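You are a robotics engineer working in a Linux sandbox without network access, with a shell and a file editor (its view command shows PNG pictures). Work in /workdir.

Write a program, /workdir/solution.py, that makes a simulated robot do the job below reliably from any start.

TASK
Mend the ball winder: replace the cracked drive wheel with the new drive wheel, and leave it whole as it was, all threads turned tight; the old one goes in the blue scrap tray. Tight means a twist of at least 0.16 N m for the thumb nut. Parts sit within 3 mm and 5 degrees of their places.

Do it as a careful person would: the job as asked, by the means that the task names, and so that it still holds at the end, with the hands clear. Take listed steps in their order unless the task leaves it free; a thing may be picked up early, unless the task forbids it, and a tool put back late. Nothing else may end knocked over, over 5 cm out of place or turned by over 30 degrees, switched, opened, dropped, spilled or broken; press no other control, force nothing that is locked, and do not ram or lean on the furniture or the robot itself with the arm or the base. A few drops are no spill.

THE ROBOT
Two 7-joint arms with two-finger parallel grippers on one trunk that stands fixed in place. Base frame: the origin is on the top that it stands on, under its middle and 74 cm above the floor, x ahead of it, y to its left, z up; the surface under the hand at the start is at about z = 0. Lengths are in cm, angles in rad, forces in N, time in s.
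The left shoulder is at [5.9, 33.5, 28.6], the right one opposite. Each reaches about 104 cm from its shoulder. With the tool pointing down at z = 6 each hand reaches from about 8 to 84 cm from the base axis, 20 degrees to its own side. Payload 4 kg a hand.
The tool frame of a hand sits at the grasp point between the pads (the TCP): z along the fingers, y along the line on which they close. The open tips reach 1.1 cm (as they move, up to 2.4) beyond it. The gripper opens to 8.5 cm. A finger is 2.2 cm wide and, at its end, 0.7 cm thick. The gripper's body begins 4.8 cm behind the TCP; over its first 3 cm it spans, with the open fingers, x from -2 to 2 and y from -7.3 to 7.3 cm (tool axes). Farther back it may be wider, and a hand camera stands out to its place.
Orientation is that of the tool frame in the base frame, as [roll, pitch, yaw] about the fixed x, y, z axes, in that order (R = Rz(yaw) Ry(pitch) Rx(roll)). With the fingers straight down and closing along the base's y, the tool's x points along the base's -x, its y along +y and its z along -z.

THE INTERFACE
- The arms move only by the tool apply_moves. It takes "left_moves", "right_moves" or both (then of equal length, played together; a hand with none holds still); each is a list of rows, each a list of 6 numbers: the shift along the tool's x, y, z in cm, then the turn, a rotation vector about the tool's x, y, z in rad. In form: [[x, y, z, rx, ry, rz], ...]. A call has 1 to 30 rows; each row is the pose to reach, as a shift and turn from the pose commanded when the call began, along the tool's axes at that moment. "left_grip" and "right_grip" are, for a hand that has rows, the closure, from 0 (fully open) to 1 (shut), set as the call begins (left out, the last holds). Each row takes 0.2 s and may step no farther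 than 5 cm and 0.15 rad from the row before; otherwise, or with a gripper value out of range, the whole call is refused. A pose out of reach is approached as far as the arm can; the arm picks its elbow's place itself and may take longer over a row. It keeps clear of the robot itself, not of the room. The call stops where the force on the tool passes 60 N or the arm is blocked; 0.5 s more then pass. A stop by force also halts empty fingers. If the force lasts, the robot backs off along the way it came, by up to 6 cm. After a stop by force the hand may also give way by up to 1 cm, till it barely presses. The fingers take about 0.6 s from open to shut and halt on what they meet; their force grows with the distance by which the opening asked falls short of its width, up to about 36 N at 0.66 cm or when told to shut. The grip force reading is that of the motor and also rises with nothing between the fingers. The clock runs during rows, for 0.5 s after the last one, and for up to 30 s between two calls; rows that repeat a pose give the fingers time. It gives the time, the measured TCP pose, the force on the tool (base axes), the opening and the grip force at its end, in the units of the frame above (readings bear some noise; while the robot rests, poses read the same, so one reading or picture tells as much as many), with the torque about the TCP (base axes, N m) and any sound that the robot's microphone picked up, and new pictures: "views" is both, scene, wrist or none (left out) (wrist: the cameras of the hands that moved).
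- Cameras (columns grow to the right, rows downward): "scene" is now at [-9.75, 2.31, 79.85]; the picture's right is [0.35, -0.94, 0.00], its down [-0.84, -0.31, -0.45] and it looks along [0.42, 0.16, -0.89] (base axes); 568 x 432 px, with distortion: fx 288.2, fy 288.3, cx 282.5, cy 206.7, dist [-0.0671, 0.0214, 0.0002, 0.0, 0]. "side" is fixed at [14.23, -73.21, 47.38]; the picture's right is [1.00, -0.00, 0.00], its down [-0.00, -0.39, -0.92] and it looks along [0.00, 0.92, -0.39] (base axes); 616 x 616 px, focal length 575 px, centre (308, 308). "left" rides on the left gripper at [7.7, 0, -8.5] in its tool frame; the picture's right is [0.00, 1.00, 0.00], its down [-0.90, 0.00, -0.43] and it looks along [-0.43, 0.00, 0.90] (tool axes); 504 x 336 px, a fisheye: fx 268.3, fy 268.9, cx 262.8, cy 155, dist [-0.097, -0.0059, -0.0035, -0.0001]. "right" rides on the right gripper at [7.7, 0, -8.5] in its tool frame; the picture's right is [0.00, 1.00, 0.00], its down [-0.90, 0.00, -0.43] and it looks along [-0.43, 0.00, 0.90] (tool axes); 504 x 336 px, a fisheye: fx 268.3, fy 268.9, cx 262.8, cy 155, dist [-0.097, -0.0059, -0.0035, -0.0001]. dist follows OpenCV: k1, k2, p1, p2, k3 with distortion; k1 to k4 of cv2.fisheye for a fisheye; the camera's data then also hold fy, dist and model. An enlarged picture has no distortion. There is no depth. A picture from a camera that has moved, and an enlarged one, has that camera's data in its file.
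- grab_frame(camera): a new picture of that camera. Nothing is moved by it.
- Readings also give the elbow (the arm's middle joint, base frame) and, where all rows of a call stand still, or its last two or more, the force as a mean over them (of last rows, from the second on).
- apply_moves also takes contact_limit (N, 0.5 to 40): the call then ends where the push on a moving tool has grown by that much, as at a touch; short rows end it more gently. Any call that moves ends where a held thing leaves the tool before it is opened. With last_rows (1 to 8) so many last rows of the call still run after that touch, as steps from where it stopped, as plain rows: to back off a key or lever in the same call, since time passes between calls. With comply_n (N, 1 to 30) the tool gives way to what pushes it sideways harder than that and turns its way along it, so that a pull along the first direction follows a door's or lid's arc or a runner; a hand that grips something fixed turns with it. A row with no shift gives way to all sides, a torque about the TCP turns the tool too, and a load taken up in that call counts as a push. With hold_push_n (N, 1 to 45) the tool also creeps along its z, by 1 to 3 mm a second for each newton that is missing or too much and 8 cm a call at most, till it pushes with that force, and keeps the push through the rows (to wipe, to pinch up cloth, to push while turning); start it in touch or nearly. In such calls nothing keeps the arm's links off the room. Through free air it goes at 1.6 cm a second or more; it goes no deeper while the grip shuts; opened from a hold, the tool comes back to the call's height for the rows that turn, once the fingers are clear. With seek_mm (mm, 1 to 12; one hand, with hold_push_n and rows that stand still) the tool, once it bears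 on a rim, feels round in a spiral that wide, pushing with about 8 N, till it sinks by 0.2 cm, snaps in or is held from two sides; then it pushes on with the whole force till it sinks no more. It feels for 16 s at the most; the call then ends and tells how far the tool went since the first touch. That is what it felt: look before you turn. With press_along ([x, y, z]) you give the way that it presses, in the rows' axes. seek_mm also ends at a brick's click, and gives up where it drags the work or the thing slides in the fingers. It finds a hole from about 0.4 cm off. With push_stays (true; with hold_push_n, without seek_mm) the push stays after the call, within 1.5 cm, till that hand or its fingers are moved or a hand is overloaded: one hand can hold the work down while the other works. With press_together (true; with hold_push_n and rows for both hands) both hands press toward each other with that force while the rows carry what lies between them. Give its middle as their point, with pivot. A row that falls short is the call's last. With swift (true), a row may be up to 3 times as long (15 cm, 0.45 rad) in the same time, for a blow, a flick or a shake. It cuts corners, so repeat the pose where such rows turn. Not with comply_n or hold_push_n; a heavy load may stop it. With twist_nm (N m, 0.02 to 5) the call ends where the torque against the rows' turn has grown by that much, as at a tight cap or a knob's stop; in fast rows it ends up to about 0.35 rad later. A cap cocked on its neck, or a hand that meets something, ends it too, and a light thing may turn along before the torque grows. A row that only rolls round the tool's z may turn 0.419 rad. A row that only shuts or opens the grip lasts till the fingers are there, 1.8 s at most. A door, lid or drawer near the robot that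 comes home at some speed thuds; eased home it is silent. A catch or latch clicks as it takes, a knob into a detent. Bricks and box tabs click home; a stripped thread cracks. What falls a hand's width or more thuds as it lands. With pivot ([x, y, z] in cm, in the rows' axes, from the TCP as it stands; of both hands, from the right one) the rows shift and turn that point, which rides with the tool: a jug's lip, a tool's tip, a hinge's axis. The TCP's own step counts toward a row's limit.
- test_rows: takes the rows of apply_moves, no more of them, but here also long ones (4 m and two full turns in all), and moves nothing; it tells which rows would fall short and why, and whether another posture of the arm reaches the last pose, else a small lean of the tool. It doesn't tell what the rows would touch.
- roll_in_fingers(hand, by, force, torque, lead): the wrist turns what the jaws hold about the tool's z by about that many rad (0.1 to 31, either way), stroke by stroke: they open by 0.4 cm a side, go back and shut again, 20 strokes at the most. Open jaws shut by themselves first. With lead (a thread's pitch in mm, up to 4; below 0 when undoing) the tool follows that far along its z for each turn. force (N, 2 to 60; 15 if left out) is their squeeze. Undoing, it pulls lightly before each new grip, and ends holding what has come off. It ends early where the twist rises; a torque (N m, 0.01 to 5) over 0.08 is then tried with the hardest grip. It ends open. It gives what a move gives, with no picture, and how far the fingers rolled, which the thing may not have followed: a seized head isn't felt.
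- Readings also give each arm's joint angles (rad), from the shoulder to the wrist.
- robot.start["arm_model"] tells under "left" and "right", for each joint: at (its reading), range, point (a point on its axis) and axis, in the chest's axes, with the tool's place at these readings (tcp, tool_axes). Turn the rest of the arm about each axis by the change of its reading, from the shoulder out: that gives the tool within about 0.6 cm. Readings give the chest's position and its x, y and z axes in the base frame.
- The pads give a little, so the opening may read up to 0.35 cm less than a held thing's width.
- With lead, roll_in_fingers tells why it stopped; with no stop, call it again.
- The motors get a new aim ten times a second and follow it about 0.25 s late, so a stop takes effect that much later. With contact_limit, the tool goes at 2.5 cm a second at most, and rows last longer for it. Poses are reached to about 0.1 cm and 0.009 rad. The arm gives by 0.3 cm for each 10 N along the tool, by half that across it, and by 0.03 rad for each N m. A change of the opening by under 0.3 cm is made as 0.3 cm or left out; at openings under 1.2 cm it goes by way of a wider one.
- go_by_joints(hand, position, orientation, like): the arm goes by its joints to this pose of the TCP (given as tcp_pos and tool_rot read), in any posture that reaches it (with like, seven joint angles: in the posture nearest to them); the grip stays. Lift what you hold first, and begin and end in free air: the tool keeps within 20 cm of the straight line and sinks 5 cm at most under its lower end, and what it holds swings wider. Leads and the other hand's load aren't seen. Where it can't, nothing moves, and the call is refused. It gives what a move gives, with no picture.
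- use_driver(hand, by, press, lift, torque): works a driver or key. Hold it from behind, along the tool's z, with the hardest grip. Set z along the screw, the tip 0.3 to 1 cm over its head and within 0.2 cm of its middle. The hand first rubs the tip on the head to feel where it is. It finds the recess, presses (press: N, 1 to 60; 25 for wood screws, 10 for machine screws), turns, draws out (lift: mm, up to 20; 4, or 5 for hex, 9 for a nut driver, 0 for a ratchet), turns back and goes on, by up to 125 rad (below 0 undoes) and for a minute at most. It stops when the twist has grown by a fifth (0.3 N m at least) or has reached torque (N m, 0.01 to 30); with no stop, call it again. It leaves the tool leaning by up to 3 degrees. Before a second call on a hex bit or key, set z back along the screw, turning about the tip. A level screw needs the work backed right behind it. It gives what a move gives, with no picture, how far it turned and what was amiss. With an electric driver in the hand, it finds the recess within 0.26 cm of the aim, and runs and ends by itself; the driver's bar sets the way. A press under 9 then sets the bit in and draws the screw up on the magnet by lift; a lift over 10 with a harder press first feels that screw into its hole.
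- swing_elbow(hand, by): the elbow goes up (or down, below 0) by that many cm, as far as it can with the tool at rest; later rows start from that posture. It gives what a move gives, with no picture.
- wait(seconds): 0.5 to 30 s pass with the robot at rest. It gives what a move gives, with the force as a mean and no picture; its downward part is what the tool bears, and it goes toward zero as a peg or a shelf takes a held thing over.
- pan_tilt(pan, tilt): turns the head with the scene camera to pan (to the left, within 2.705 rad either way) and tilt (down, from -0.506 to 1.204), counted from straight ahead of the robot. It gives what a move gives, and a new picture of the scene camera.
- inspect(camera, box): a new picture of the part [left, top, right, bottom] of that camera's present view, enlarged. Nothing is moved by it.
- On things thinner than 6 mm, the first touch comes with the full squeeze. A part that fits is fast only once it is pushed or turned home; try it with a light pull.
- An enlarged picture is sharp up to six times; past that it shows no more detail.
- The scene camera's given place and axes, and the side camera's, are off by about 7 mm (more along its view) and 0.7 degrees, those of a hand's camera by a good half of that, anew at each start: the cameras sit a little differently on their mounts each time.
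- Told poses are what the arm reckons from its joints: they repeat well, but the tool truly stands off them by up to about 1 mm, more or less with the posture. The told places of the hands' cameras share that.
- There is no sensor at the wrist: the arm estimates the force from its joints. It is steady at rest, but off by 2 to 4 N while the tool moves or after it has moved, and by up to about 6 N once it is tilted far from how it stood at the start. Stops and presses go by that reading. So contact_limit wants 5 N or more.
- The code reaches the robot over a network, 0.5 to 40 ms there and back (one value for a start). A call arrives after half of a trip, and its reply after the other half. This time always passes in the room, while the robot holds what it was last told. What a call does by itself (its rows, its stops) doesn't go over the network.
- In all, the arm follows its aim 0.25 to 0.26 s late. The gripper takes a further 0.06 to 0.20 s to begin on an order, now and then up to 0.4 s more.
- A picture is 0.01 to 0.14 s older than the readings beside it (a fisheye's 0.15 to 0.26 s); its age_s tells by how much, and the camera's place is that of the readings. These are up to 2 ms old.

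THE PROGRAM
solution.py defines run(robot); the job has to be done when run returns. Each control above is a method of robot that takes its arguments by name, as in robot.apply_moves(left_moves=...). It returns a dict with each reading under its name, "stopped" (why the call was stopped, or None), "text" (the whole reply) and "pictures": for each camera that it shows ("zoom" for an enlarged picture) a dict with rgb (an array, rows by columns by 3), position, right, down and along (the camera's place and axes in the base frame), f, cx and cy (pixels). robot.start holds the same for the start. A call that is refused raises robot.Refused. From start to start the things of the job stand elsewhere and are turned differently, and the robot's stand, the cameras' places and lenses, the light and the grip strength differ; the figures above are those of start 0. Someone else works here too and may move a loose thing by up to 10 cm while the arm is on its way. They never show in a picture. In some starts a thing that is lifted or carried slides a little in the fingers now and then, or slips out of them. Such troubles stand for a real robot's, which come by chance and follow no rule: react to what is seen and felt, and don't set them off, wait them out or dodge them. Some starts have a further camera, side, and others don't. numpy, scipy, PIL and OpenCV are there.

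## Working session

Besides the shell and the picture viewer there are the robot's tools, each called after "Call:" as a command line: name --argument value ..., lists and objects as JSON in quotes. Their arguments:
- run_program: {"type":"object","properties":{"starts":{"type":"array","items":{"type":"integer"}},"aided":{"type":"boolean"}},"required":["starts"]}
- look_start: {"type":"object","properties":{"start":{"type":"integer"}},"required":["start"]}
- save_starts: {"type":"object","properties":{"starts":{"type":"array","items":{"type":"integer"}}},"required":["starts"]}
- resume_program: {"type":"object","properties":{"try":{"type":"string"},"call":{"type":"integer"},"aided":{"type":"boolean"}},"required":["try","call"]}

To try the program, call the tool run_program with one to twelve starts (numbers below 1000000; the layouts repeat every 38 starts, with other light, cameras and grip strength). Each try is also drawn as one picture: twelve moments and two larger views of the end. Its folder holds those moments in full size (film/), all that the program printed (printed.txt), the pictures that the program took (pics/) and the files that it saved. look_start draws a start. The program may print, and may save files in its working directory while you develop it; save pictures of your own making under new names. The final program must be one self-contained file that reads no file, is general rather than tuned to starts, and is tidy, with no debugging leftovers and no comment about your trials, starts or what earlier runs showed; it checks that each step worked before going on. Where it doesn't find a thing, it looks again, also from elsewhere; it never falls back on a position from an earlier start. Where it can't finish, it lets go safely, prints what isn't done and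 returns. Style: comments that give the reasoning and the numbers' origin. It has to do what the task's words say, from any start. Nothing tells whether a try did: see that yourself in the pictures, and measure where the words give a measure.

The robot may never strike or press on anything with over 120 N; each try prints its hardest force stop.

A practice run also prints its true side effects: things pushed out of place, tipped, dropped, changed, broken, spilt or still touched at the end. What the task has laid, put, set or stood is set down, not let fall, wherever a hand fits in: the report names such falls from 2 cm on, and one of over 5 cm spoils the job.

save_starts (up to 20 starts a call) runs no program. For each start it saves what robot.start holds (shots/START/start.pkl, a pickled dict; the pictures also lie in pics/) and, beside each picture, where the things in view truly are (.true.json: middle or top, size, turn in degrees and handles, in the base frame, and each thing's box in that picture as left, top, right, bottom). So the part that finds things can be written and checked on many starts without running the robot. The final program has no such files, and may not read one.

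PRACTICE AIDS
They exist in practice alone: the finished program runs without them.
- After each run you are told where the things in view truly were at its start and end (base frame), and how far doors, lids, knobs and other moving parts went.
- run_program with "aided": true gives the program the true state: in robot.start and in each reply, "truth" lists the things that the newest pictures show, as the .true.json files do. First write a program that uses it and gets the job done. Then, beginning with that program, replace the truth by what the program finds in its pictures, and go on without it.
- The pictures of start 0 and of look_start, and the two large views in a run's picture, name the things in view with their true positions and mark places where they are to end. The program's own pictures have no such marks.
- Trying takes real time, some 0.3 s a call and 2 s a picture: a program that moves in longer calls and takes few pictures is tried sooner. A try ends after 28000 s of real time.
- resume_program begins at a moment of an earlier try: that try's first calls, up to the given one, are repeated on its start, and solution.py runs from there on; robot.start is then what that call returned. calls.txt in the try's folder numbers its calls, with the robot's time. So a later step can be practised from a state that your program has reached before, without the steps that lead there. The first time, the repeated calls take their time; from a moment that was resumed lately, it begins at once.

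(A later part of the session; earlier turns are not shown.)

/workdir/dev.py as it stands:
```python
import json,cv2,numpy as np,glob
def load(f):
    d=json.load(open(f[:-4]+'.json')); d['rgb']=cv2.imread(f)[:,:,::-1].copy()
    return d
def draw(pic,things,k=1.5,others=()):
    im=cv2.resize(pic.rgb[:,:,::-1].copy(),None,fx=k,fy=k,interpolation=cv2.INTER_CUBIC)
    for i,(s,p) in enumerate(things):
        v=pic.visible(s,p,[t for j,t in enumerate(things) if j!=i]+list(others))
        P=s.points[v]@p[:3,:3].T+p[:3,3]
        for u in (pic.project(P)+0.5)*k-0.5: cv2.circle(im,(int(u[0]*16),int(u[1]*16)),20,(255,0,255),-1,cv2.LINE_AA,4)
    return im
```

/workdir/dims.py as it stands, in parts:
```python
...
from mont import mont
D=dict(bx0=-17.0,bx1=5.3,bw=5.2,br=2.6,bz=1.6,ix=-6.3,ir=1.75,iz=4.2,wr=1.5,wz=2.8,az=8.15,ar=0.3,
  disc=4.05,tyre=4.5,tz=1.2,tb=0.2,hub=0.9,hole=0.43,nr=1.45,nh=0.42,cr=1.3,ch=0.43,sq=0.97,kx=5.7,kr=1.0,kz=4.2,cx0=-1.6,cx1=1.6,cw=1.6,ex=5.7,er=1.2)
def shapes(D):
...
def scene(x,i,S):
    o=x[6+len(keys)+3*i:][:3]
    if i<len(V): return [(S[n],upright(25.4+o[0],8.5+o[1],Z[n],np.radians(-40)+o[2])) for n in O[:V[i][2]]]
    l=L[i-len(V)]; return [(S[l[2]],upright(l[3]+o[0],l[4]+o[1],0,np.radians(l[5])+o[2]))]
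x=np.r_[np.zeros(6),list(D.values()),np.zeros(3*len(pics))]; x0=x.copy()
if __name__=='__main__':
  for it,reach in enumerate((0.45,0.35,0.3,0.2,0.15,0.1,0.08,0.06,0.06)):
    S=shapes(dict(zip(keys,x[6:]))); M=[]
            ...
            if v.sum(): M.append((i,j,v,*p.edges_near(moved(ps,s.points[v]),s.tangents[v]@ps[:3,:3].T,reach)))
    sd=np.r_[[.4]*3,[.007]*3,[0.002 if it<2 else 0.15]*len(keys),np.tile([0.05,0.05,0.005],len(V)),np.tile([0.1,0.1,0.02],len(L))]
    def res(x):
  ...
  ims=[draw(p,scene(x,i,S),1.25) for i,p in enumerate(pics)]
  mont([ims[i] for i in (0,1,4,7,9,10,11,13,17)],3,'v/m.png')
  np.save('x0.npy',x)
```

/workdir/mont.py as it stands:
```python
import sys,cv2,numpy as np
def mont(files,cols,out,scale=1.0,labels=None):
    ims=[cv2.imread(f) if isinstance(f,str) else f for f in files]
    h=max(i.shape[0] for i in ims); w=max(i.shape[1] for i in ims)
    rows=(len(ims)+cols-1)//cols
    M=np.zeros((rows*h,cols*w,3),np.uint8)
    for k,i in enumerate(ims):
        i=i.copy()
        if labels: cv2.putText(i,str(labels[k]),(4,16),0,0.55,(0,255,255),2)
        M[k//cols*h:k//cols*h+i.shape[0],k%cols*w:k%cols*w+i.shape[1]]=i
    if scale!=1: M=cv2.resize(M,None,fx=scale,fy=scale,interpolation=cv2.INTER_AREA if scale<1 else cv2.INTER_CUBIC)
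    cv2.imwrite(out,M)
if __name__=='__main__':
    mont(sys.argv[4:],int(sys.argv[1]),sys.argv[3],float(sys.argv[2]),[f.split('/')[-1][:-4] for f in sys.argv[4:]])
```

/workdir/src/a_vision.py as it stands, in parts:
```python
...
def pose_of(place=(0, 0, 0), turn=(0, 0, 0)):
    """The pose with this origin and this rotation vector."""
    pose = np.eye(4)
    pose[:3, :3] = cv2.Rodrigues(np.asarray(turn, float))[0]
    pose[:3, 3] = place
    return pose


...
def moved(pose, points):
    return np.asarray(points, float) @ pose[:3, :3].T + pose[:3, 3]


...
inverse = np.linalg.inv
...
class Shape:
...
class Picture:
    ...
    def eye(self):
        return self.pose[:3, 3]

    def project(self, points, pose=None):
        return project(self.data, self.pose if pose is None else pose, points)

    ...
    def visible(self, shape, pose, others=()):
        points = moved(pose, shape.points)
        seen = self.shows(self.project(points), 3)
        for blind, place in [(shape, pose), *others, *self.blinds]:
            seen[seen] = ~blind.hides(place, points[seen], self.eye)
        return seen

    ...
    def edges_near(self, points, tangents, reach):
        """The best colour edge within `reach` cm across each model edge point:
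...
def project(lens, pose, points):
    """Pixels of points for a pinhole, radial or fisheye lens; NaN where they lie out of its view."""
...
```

View /workdir/v/m.png

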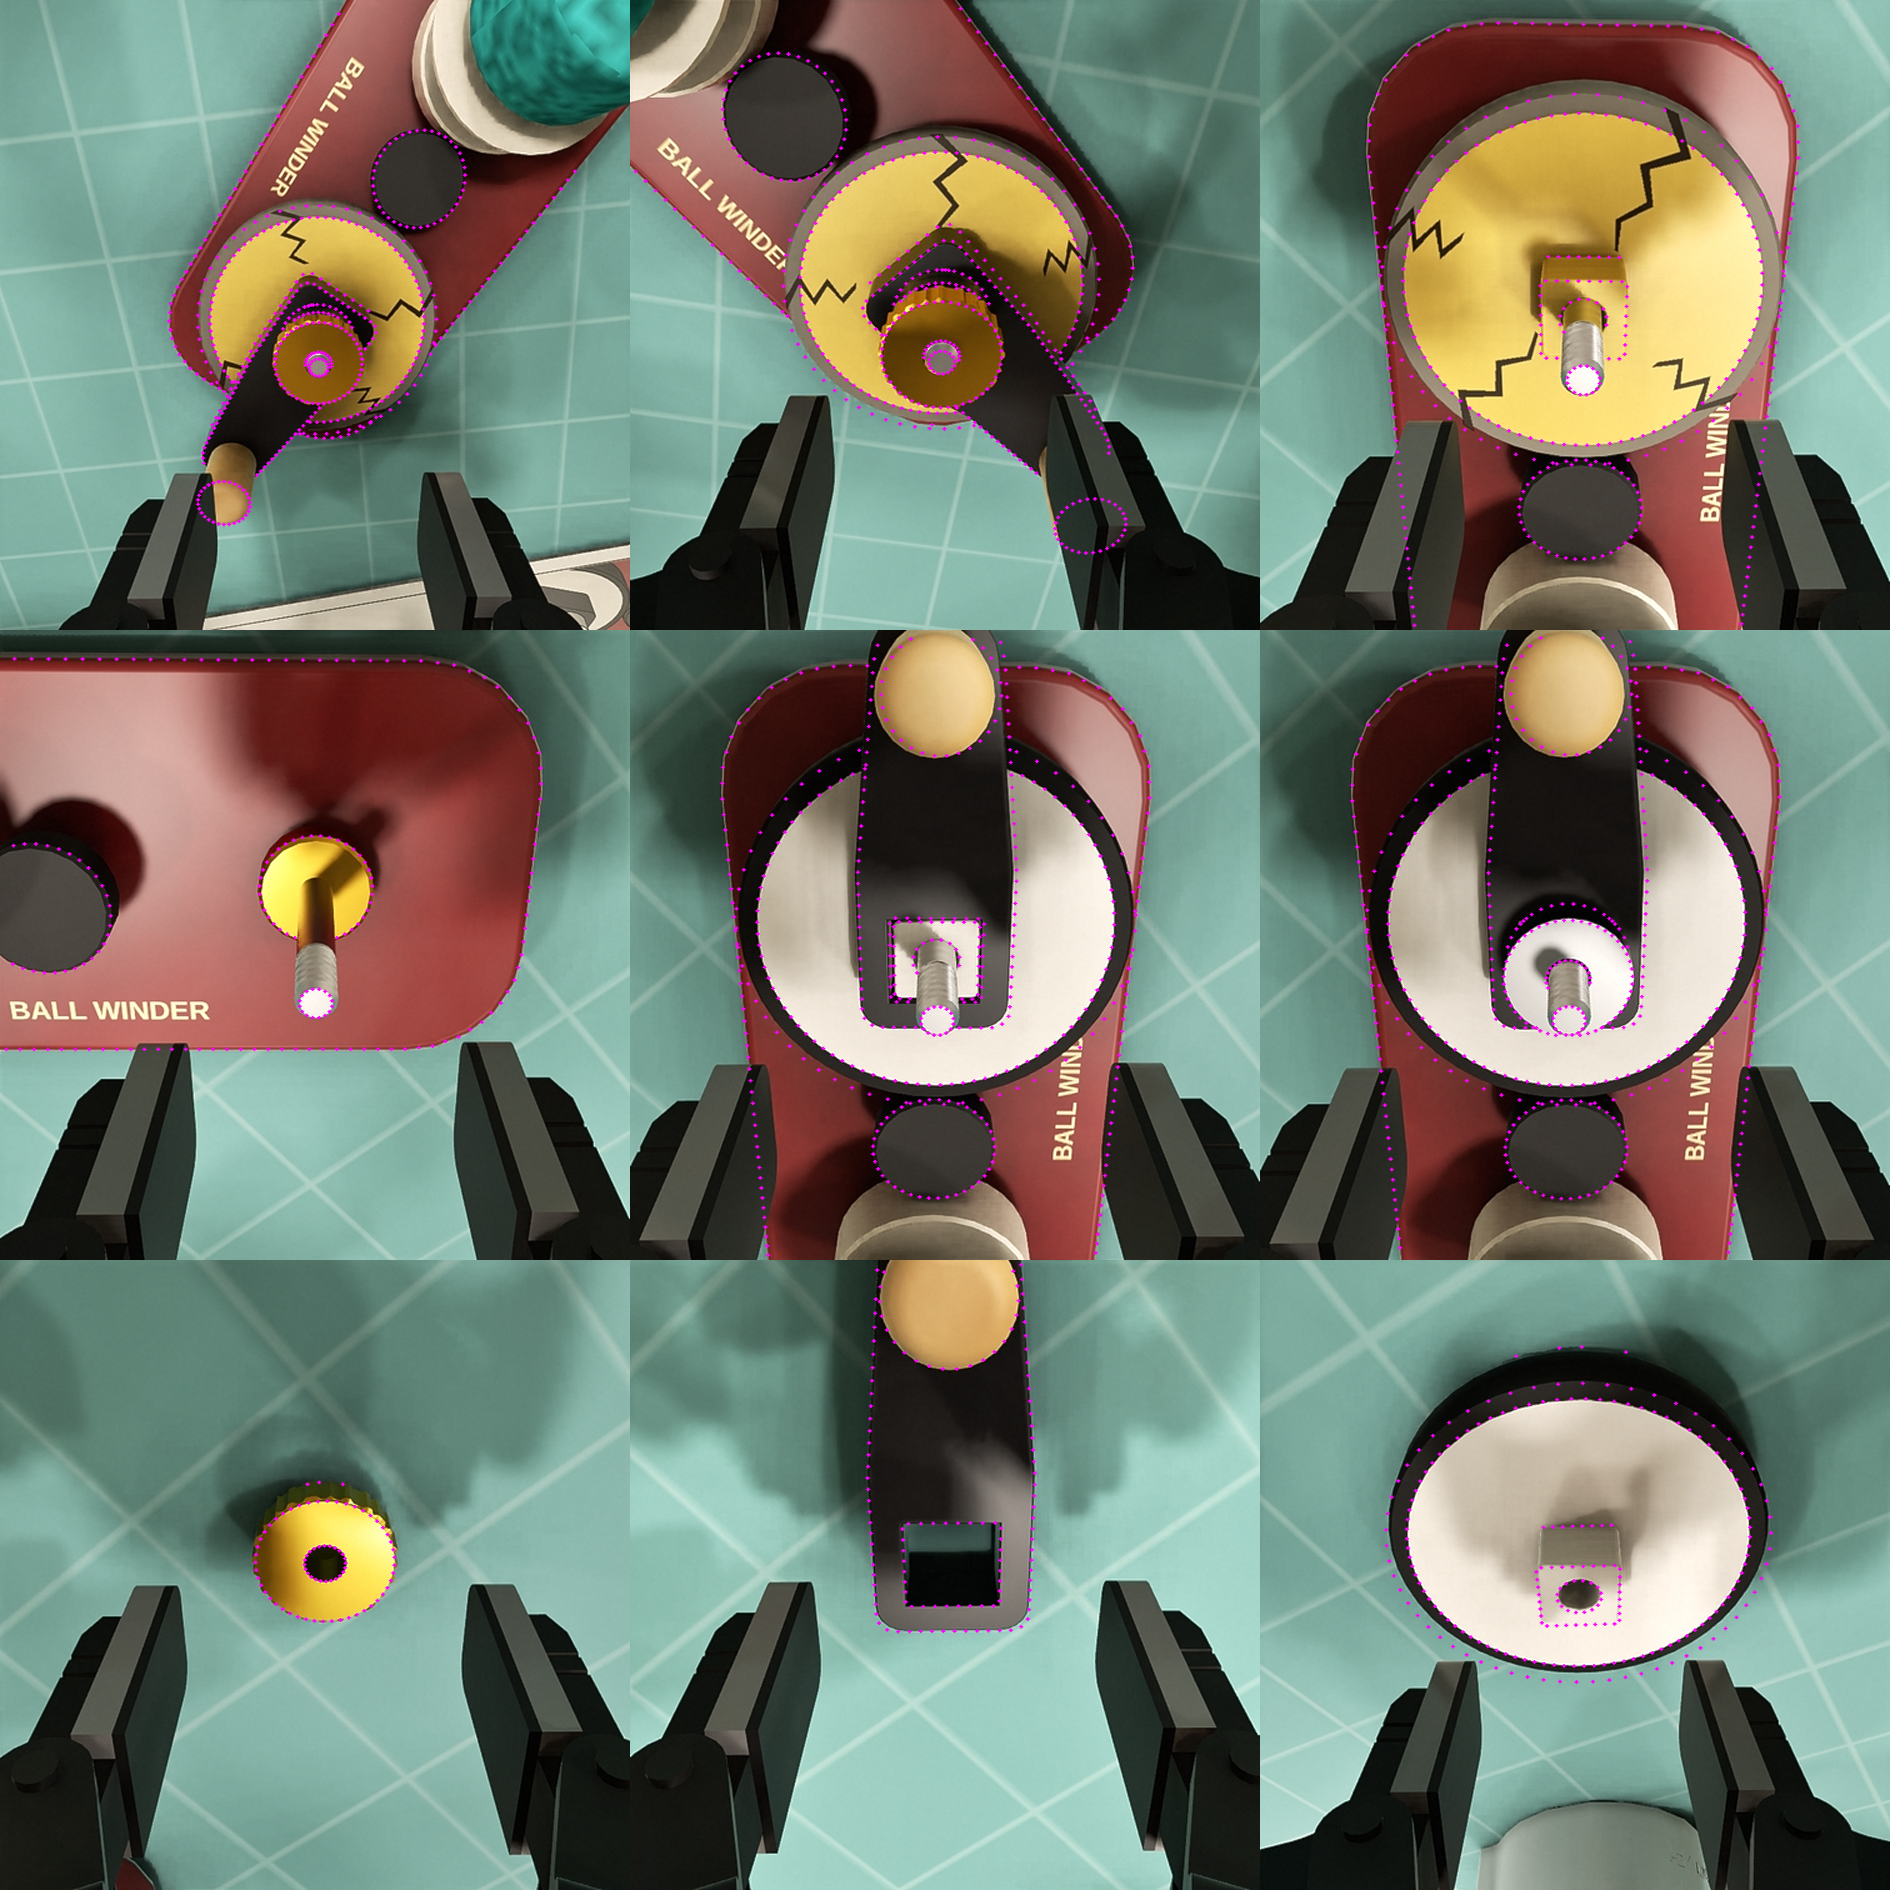

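```bash
cd /workdir; python3 - <<'E'
s=open('dims.py').read()
s=s.replace("D=dict(bx0=-17.0,bx1=5.3,bw=5.2,br=2.6,bz=1.6,ix=-6.3,ir=1.75,iz=4.2,wr=1.5,wz=2.8,az=8.15,ar=0.3,","D=dict(bx0=-17.05,bx1=5.45,bw=5.17,br=3.0,bz=1.5,ix=-6.15,ir=1.55,iz=4.1,wr=1.33,wz=2.8,az=8.18,ar=0.3,")
s=s.replace("disc=4.05,tyre=4.5,tz=1.2,tb=0.2,hub=0.9,hole=0.43,nr=1.45,nh=0.42,cr=1.3,ch=0.43,sq=0.97,kx=5.7,kr=1.0,kz=4.2,cx0=-1.6,cx1=1.6,cw=1.6,ex=5.7,er=1.2","disc=4.0,tyre=4.47,tz=1.15,tb=0.25,hub=0.9,hole=0.45,nr=1.4,nh=0.42,cr=1.3,ch=0.44,sq=0.97,kx=5.75,kr=0.89,kz=4.5,cx0=-1.6,cx1=1.9,cw=1.6,ex=5.75,er=1.18")
s=s.replace("o=x[6+len(keys)+3*i:][:3]","o=x[6+len(keys)+3*i:][:3]+(x[-6:-3] if i<4 else x[-3:] if i<len(V) else 0)")
s=s.replace("np.zeros(3*len(pics))]; x0=x.copy()","np.zeros(3*len(pics)+6)]; x0=x.copy(); x[:6]=[-0.1478,0.1153,0.374,0.0039,0.0125,-0.0026]; x[-6:]=[-.13,.13,0,-.12,.03,0]")
s=s.replace("np.tile([0.05,0.05,0.005],len(V)),np.tile([0.1,0.1,0.02],len(L))]","np.tile([0.003,0.003,0.0005],len(V)),np.tile([0.1,0.1,0.02],len(L)),[.2,.2,.02]*2]")
s=s.replace("(0.45,0.35,0.3,0.2,0.15,0.1,0.08,0.06,0.06)","(0.25,0.2,0.15,0.12,0.1,0.08,0.06,0.06)")
s=s.replace("mont([ims[i] for i in (0,1,4,7,9,10,11,13,17)],3,'v/m.png')","""sd=[]
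  for f,i,o in (('003_start0/pics/001',0,1),('003_start0/pics/002',0,1),('008_start0/pics/155',6,1)):
    p=Picture(load(f'runs/{f}_zoom.png')); T=scene(x,i,S); y=np.zeros(3)
    for reach in (1.2,0.8,0.5,0.3,0.2,0.1):
        p.pose=p.told@pose_of(y); M=[]
        for j,(s,ps) in enumerate(T):
            v=p.visible(s,ps,T[:j]+T[j+1:])
            if v.sum(): M.append((moved(ps,s.points[v]),*p.edges_near(moved(ps,s.points[v]),s.tangents[v]@ps[:3,:3].T,reach)))
        y=least_squares(lambda y:np.r_[np.concatenate([((p.project(P,p.told@pose_of(y))-e)*n).sum(1)/sc*w for P,e,n,sc,w in M]),y*0.02],y,loss='cauchy',f_scale=reach/4).x
    sd.append(draw(p,T,1.02))
  mont([ims[i] for i in (1,3,7)]+sd,3,'v/m.png')""")
open('dims.py','w').write(s)
E
time python3 dims.py
```

```text
cam [-0.0918  0.1502  0.3527  0.0026  0.0091  0.0048]
{'bx0': -17.477, 'bx1': 5.464, 'bw': 5.17, 'br': 3.011, 'bz': 1.543, 'ix': -6.244, 'ir': 1.506, 'iz': 4.036, 'wr': 1.291, 'wz': 2.799, 'az': 8.185, 'ar': 0.297, 'disc': 4.015, 'tyre': 4.495, 'tz': 0.225, 'tb': 0.218, 'hub': 0.891, 'hole': 0.487, 'nr': 1.403, 'nh': 0.416, 'cr': 1.298, 'ch': 0.444, 'sq': 0.974, 'kx': 5.788, 'kr': 0.891, 'kz': 4.494, 'cx0': -1.603, 'cx1': 1.961, 'cw': 1.597, 'ex': 5.844, 'er': 1.191}
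[[-0.005  0.011 -0.001]
 [-0.002  0.003  0.001]
 [ 0.002 -0.004  0.001]
 [ 0.005 -0.01  -0.001]
 [-0.008 -0.007 -0.001]
 [-0.001 -0.015 -0.   ]
 [ 0.009  0.015 -0.   ]
 [-0.008  0.     0.001]
 [ 0.011 -0.008  0.   ]
 [-0.002  0.013  0.   ]
 [-0.001  0.003  0.   ]
 [-0.08   0.017  0.   ]
 [-0.09   0.016 -0.   ]
 [-0.126  0.048  0.001]
 [-0.108  0.052  0.   ]
 [-0.078  0.008 -0.   ]
 [-0.077  0.022  0.001]
 [-0.07   0.064  0.023]
 [-0.134  0.112 -0.007]
 [-0.165  0.045 -0.011]]
real	0m35.249s
user	0m45.360s
sys	0m0.280s
```

View /workdir/v/m.png

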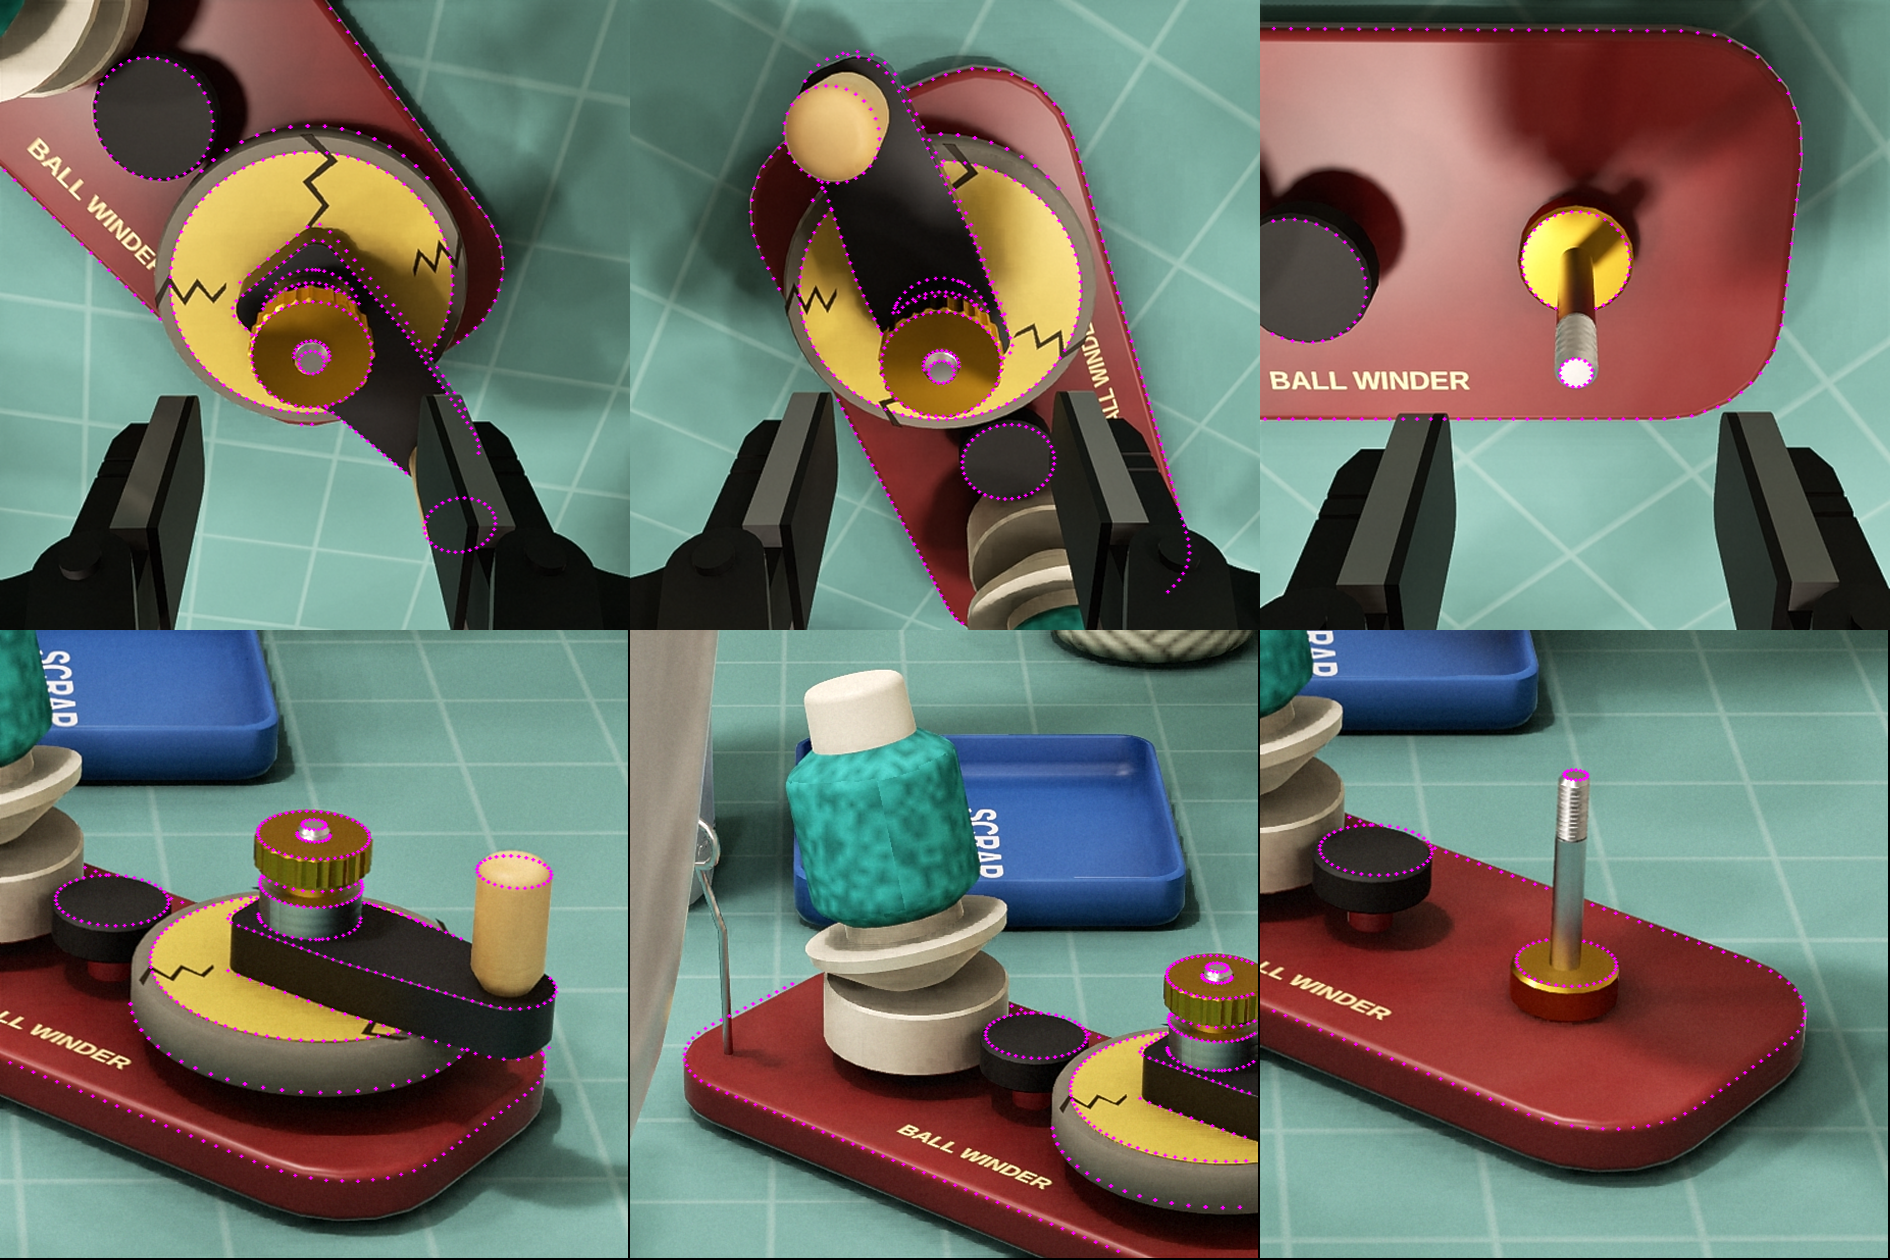

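```bash
cd /workdir; cat > fing.py <<'E'
exec(open('src/a_vision.py').read())
from dev import *
from mont import mont
import pickle
def tool(d,h):
    T=np.eye(4); T[:3,:3]=Rotation.from_euler('xyz',d[h+'_tool_rot']).as_matrix(); T[:3,3]=d[h+'_tcp_pos']; return T
for s in range(6):
    d=pickle.load(open(f'shots/{s}/start.pkl','rb'))
    for h in ('left','right'):
        p=Picture(d['pictures'][h]); m=inverse(tool(d,h))@p.told
        print(s,h,m[:3,3].round(3),m[:3,2].round(4),m[:3,0].round(4),p.data['f'],p.data['cx'],p.data['cy'],p.rgb.shape)
        if s==0 and h=='right': M=m
def tip(gap): return 1.08+np.sqrt(5.715**2-(gap/2-0.49)**2)-4.304
def line(a,b,n):
    a,b=np.array(a,float),np.array(b,float); t=(np.arange(n)+.5)/n
    return np.c_[a+t[:,None]*(b-a),np.tile((b-a)/np.linalg.norm(b-a),(n,1))]
def pads(gap,th=0.75,w=1.1,dg=0,dz=0,L=3.75):
    z=tip(gap)+dz; R=[]
    for s in (1,-1):
        a,b=s*(gap/2+dg),s*(gap/2+dg+th)
        R+=[line((w,a,z),(w,b,z),8),line((w,a,z),(-w,a,z),14),line((-w,a,z),(-w,a,z-L),16),line((w,b,z),(w,b,z-1.2),8),line((w,a,z-L),(-w,a,z-L),8),line((w,a,z),(w,a,z-L),12)]
    return Shape(R,[])
if __name__=='__main__':
  ims=[]
  for f,g in (('008_start0/pics/096',5.04),('008_start0/pics/174',5.04),('008_start0/pics/139',4.05)):
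    p=Picture(load(f'runs/{f}_zoom.png'),pose_of([-0.0918,0.1502,0.3527],[0.0026,0.0091,0.0048]))
    ims.append(draw(p,[(pads(g),p.told@inverse(M))],2.4)[560:])
  mont(ims,1,'v/m.png')
E
python3 fing.py
```

```text
0 left [ 7.691 -0.078 -8.518] [-0.4275 -0.001   0.904 ] [-4.e-04  1.e+00  9.e-04] 268.3 262.8 155.0 (336, 504, 3)
0 right [ 7.763 -0.039 -8.456] [-4.284e-01 -2.000e-04  9.036e-01] [-8.e-04  1.e+00 -2.e-04] 268.3 262.8 155.0 (336, 504, 3)
1 left [ 7.726 -0.032 -8.517] [-0.4318 -0.0014  0.902 ] [-1.9e-03  1.0e+00  7.0e-04] 268.3 262.8 155.0 (336, 504, 3)
1 right [ 7.753  0.029 -8.465] [-0.4314 -0.0011  0.9022] [2.0e-04 1.0e+00 1.3e-03] 268.3 262.8 155.0 (336, 504, 3)
2 left [ 7.7  -0.08 -8.52] [-0.4309 -0.0016  0.9024] [-1.0e-04  1.0e+00  1.7e-03] 268.3 262.8 155.0 (336, 504, 3)
2 right [ 7.78e+00 -7.00e-03 -8.46e+00] [-4.306e-01 -9.000e-04  9.026e-01] [8.0e-04 1.0e+00 1.3e-03] 268.3 262.8 155.0 (336, 504, 3)
3 left [ 7.753 -0.02  -8.506] [-4.309e-01  3.000e-04  9.024e-01] [-7.e-04  1.e+00 -6.e-04] 268.3 262.8 155.0 (336, 504, 3)
3 right [ 7.73   0.101 -8.48 ] [-0.4309  0.      0.9024] [-2.e-04  1.e+00 -1.e-04] 268.3 262.8 155.0 (336, 504, 3)
4 left [ 7.73   0.119 -8.53 ] [-4.312e-01  3.000e-04  9.023e-01] [-2.e-04  1.e+00 -4.e-04] 268.3 262.8 155.0 (336, 504, 3)
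4 right [ 7.573  0.103 -8.505] [-4.302e-01 -3.000e-04  9.027e-01] [5.e-04 1.e+00 6.e-04] 268.3 262.8 155.0 (336, 504, 3)
5 left [ 7.65  -0.084 -8.51 ] [-4.286e-01 -1.000e-04  9.035e-01] [1.2e-03 1.0e+00 7.0e-04] 268.3 262.8 155.0 (336, 504, 3)
5 right [ 7.71 -0.07 -8.47] [-4.282e-01 -3.000e-04  9.037e-01] [-5.e-04  1.e+00  1.e-04] 268.3 262.8 155.0 (336, 504, 3)
```

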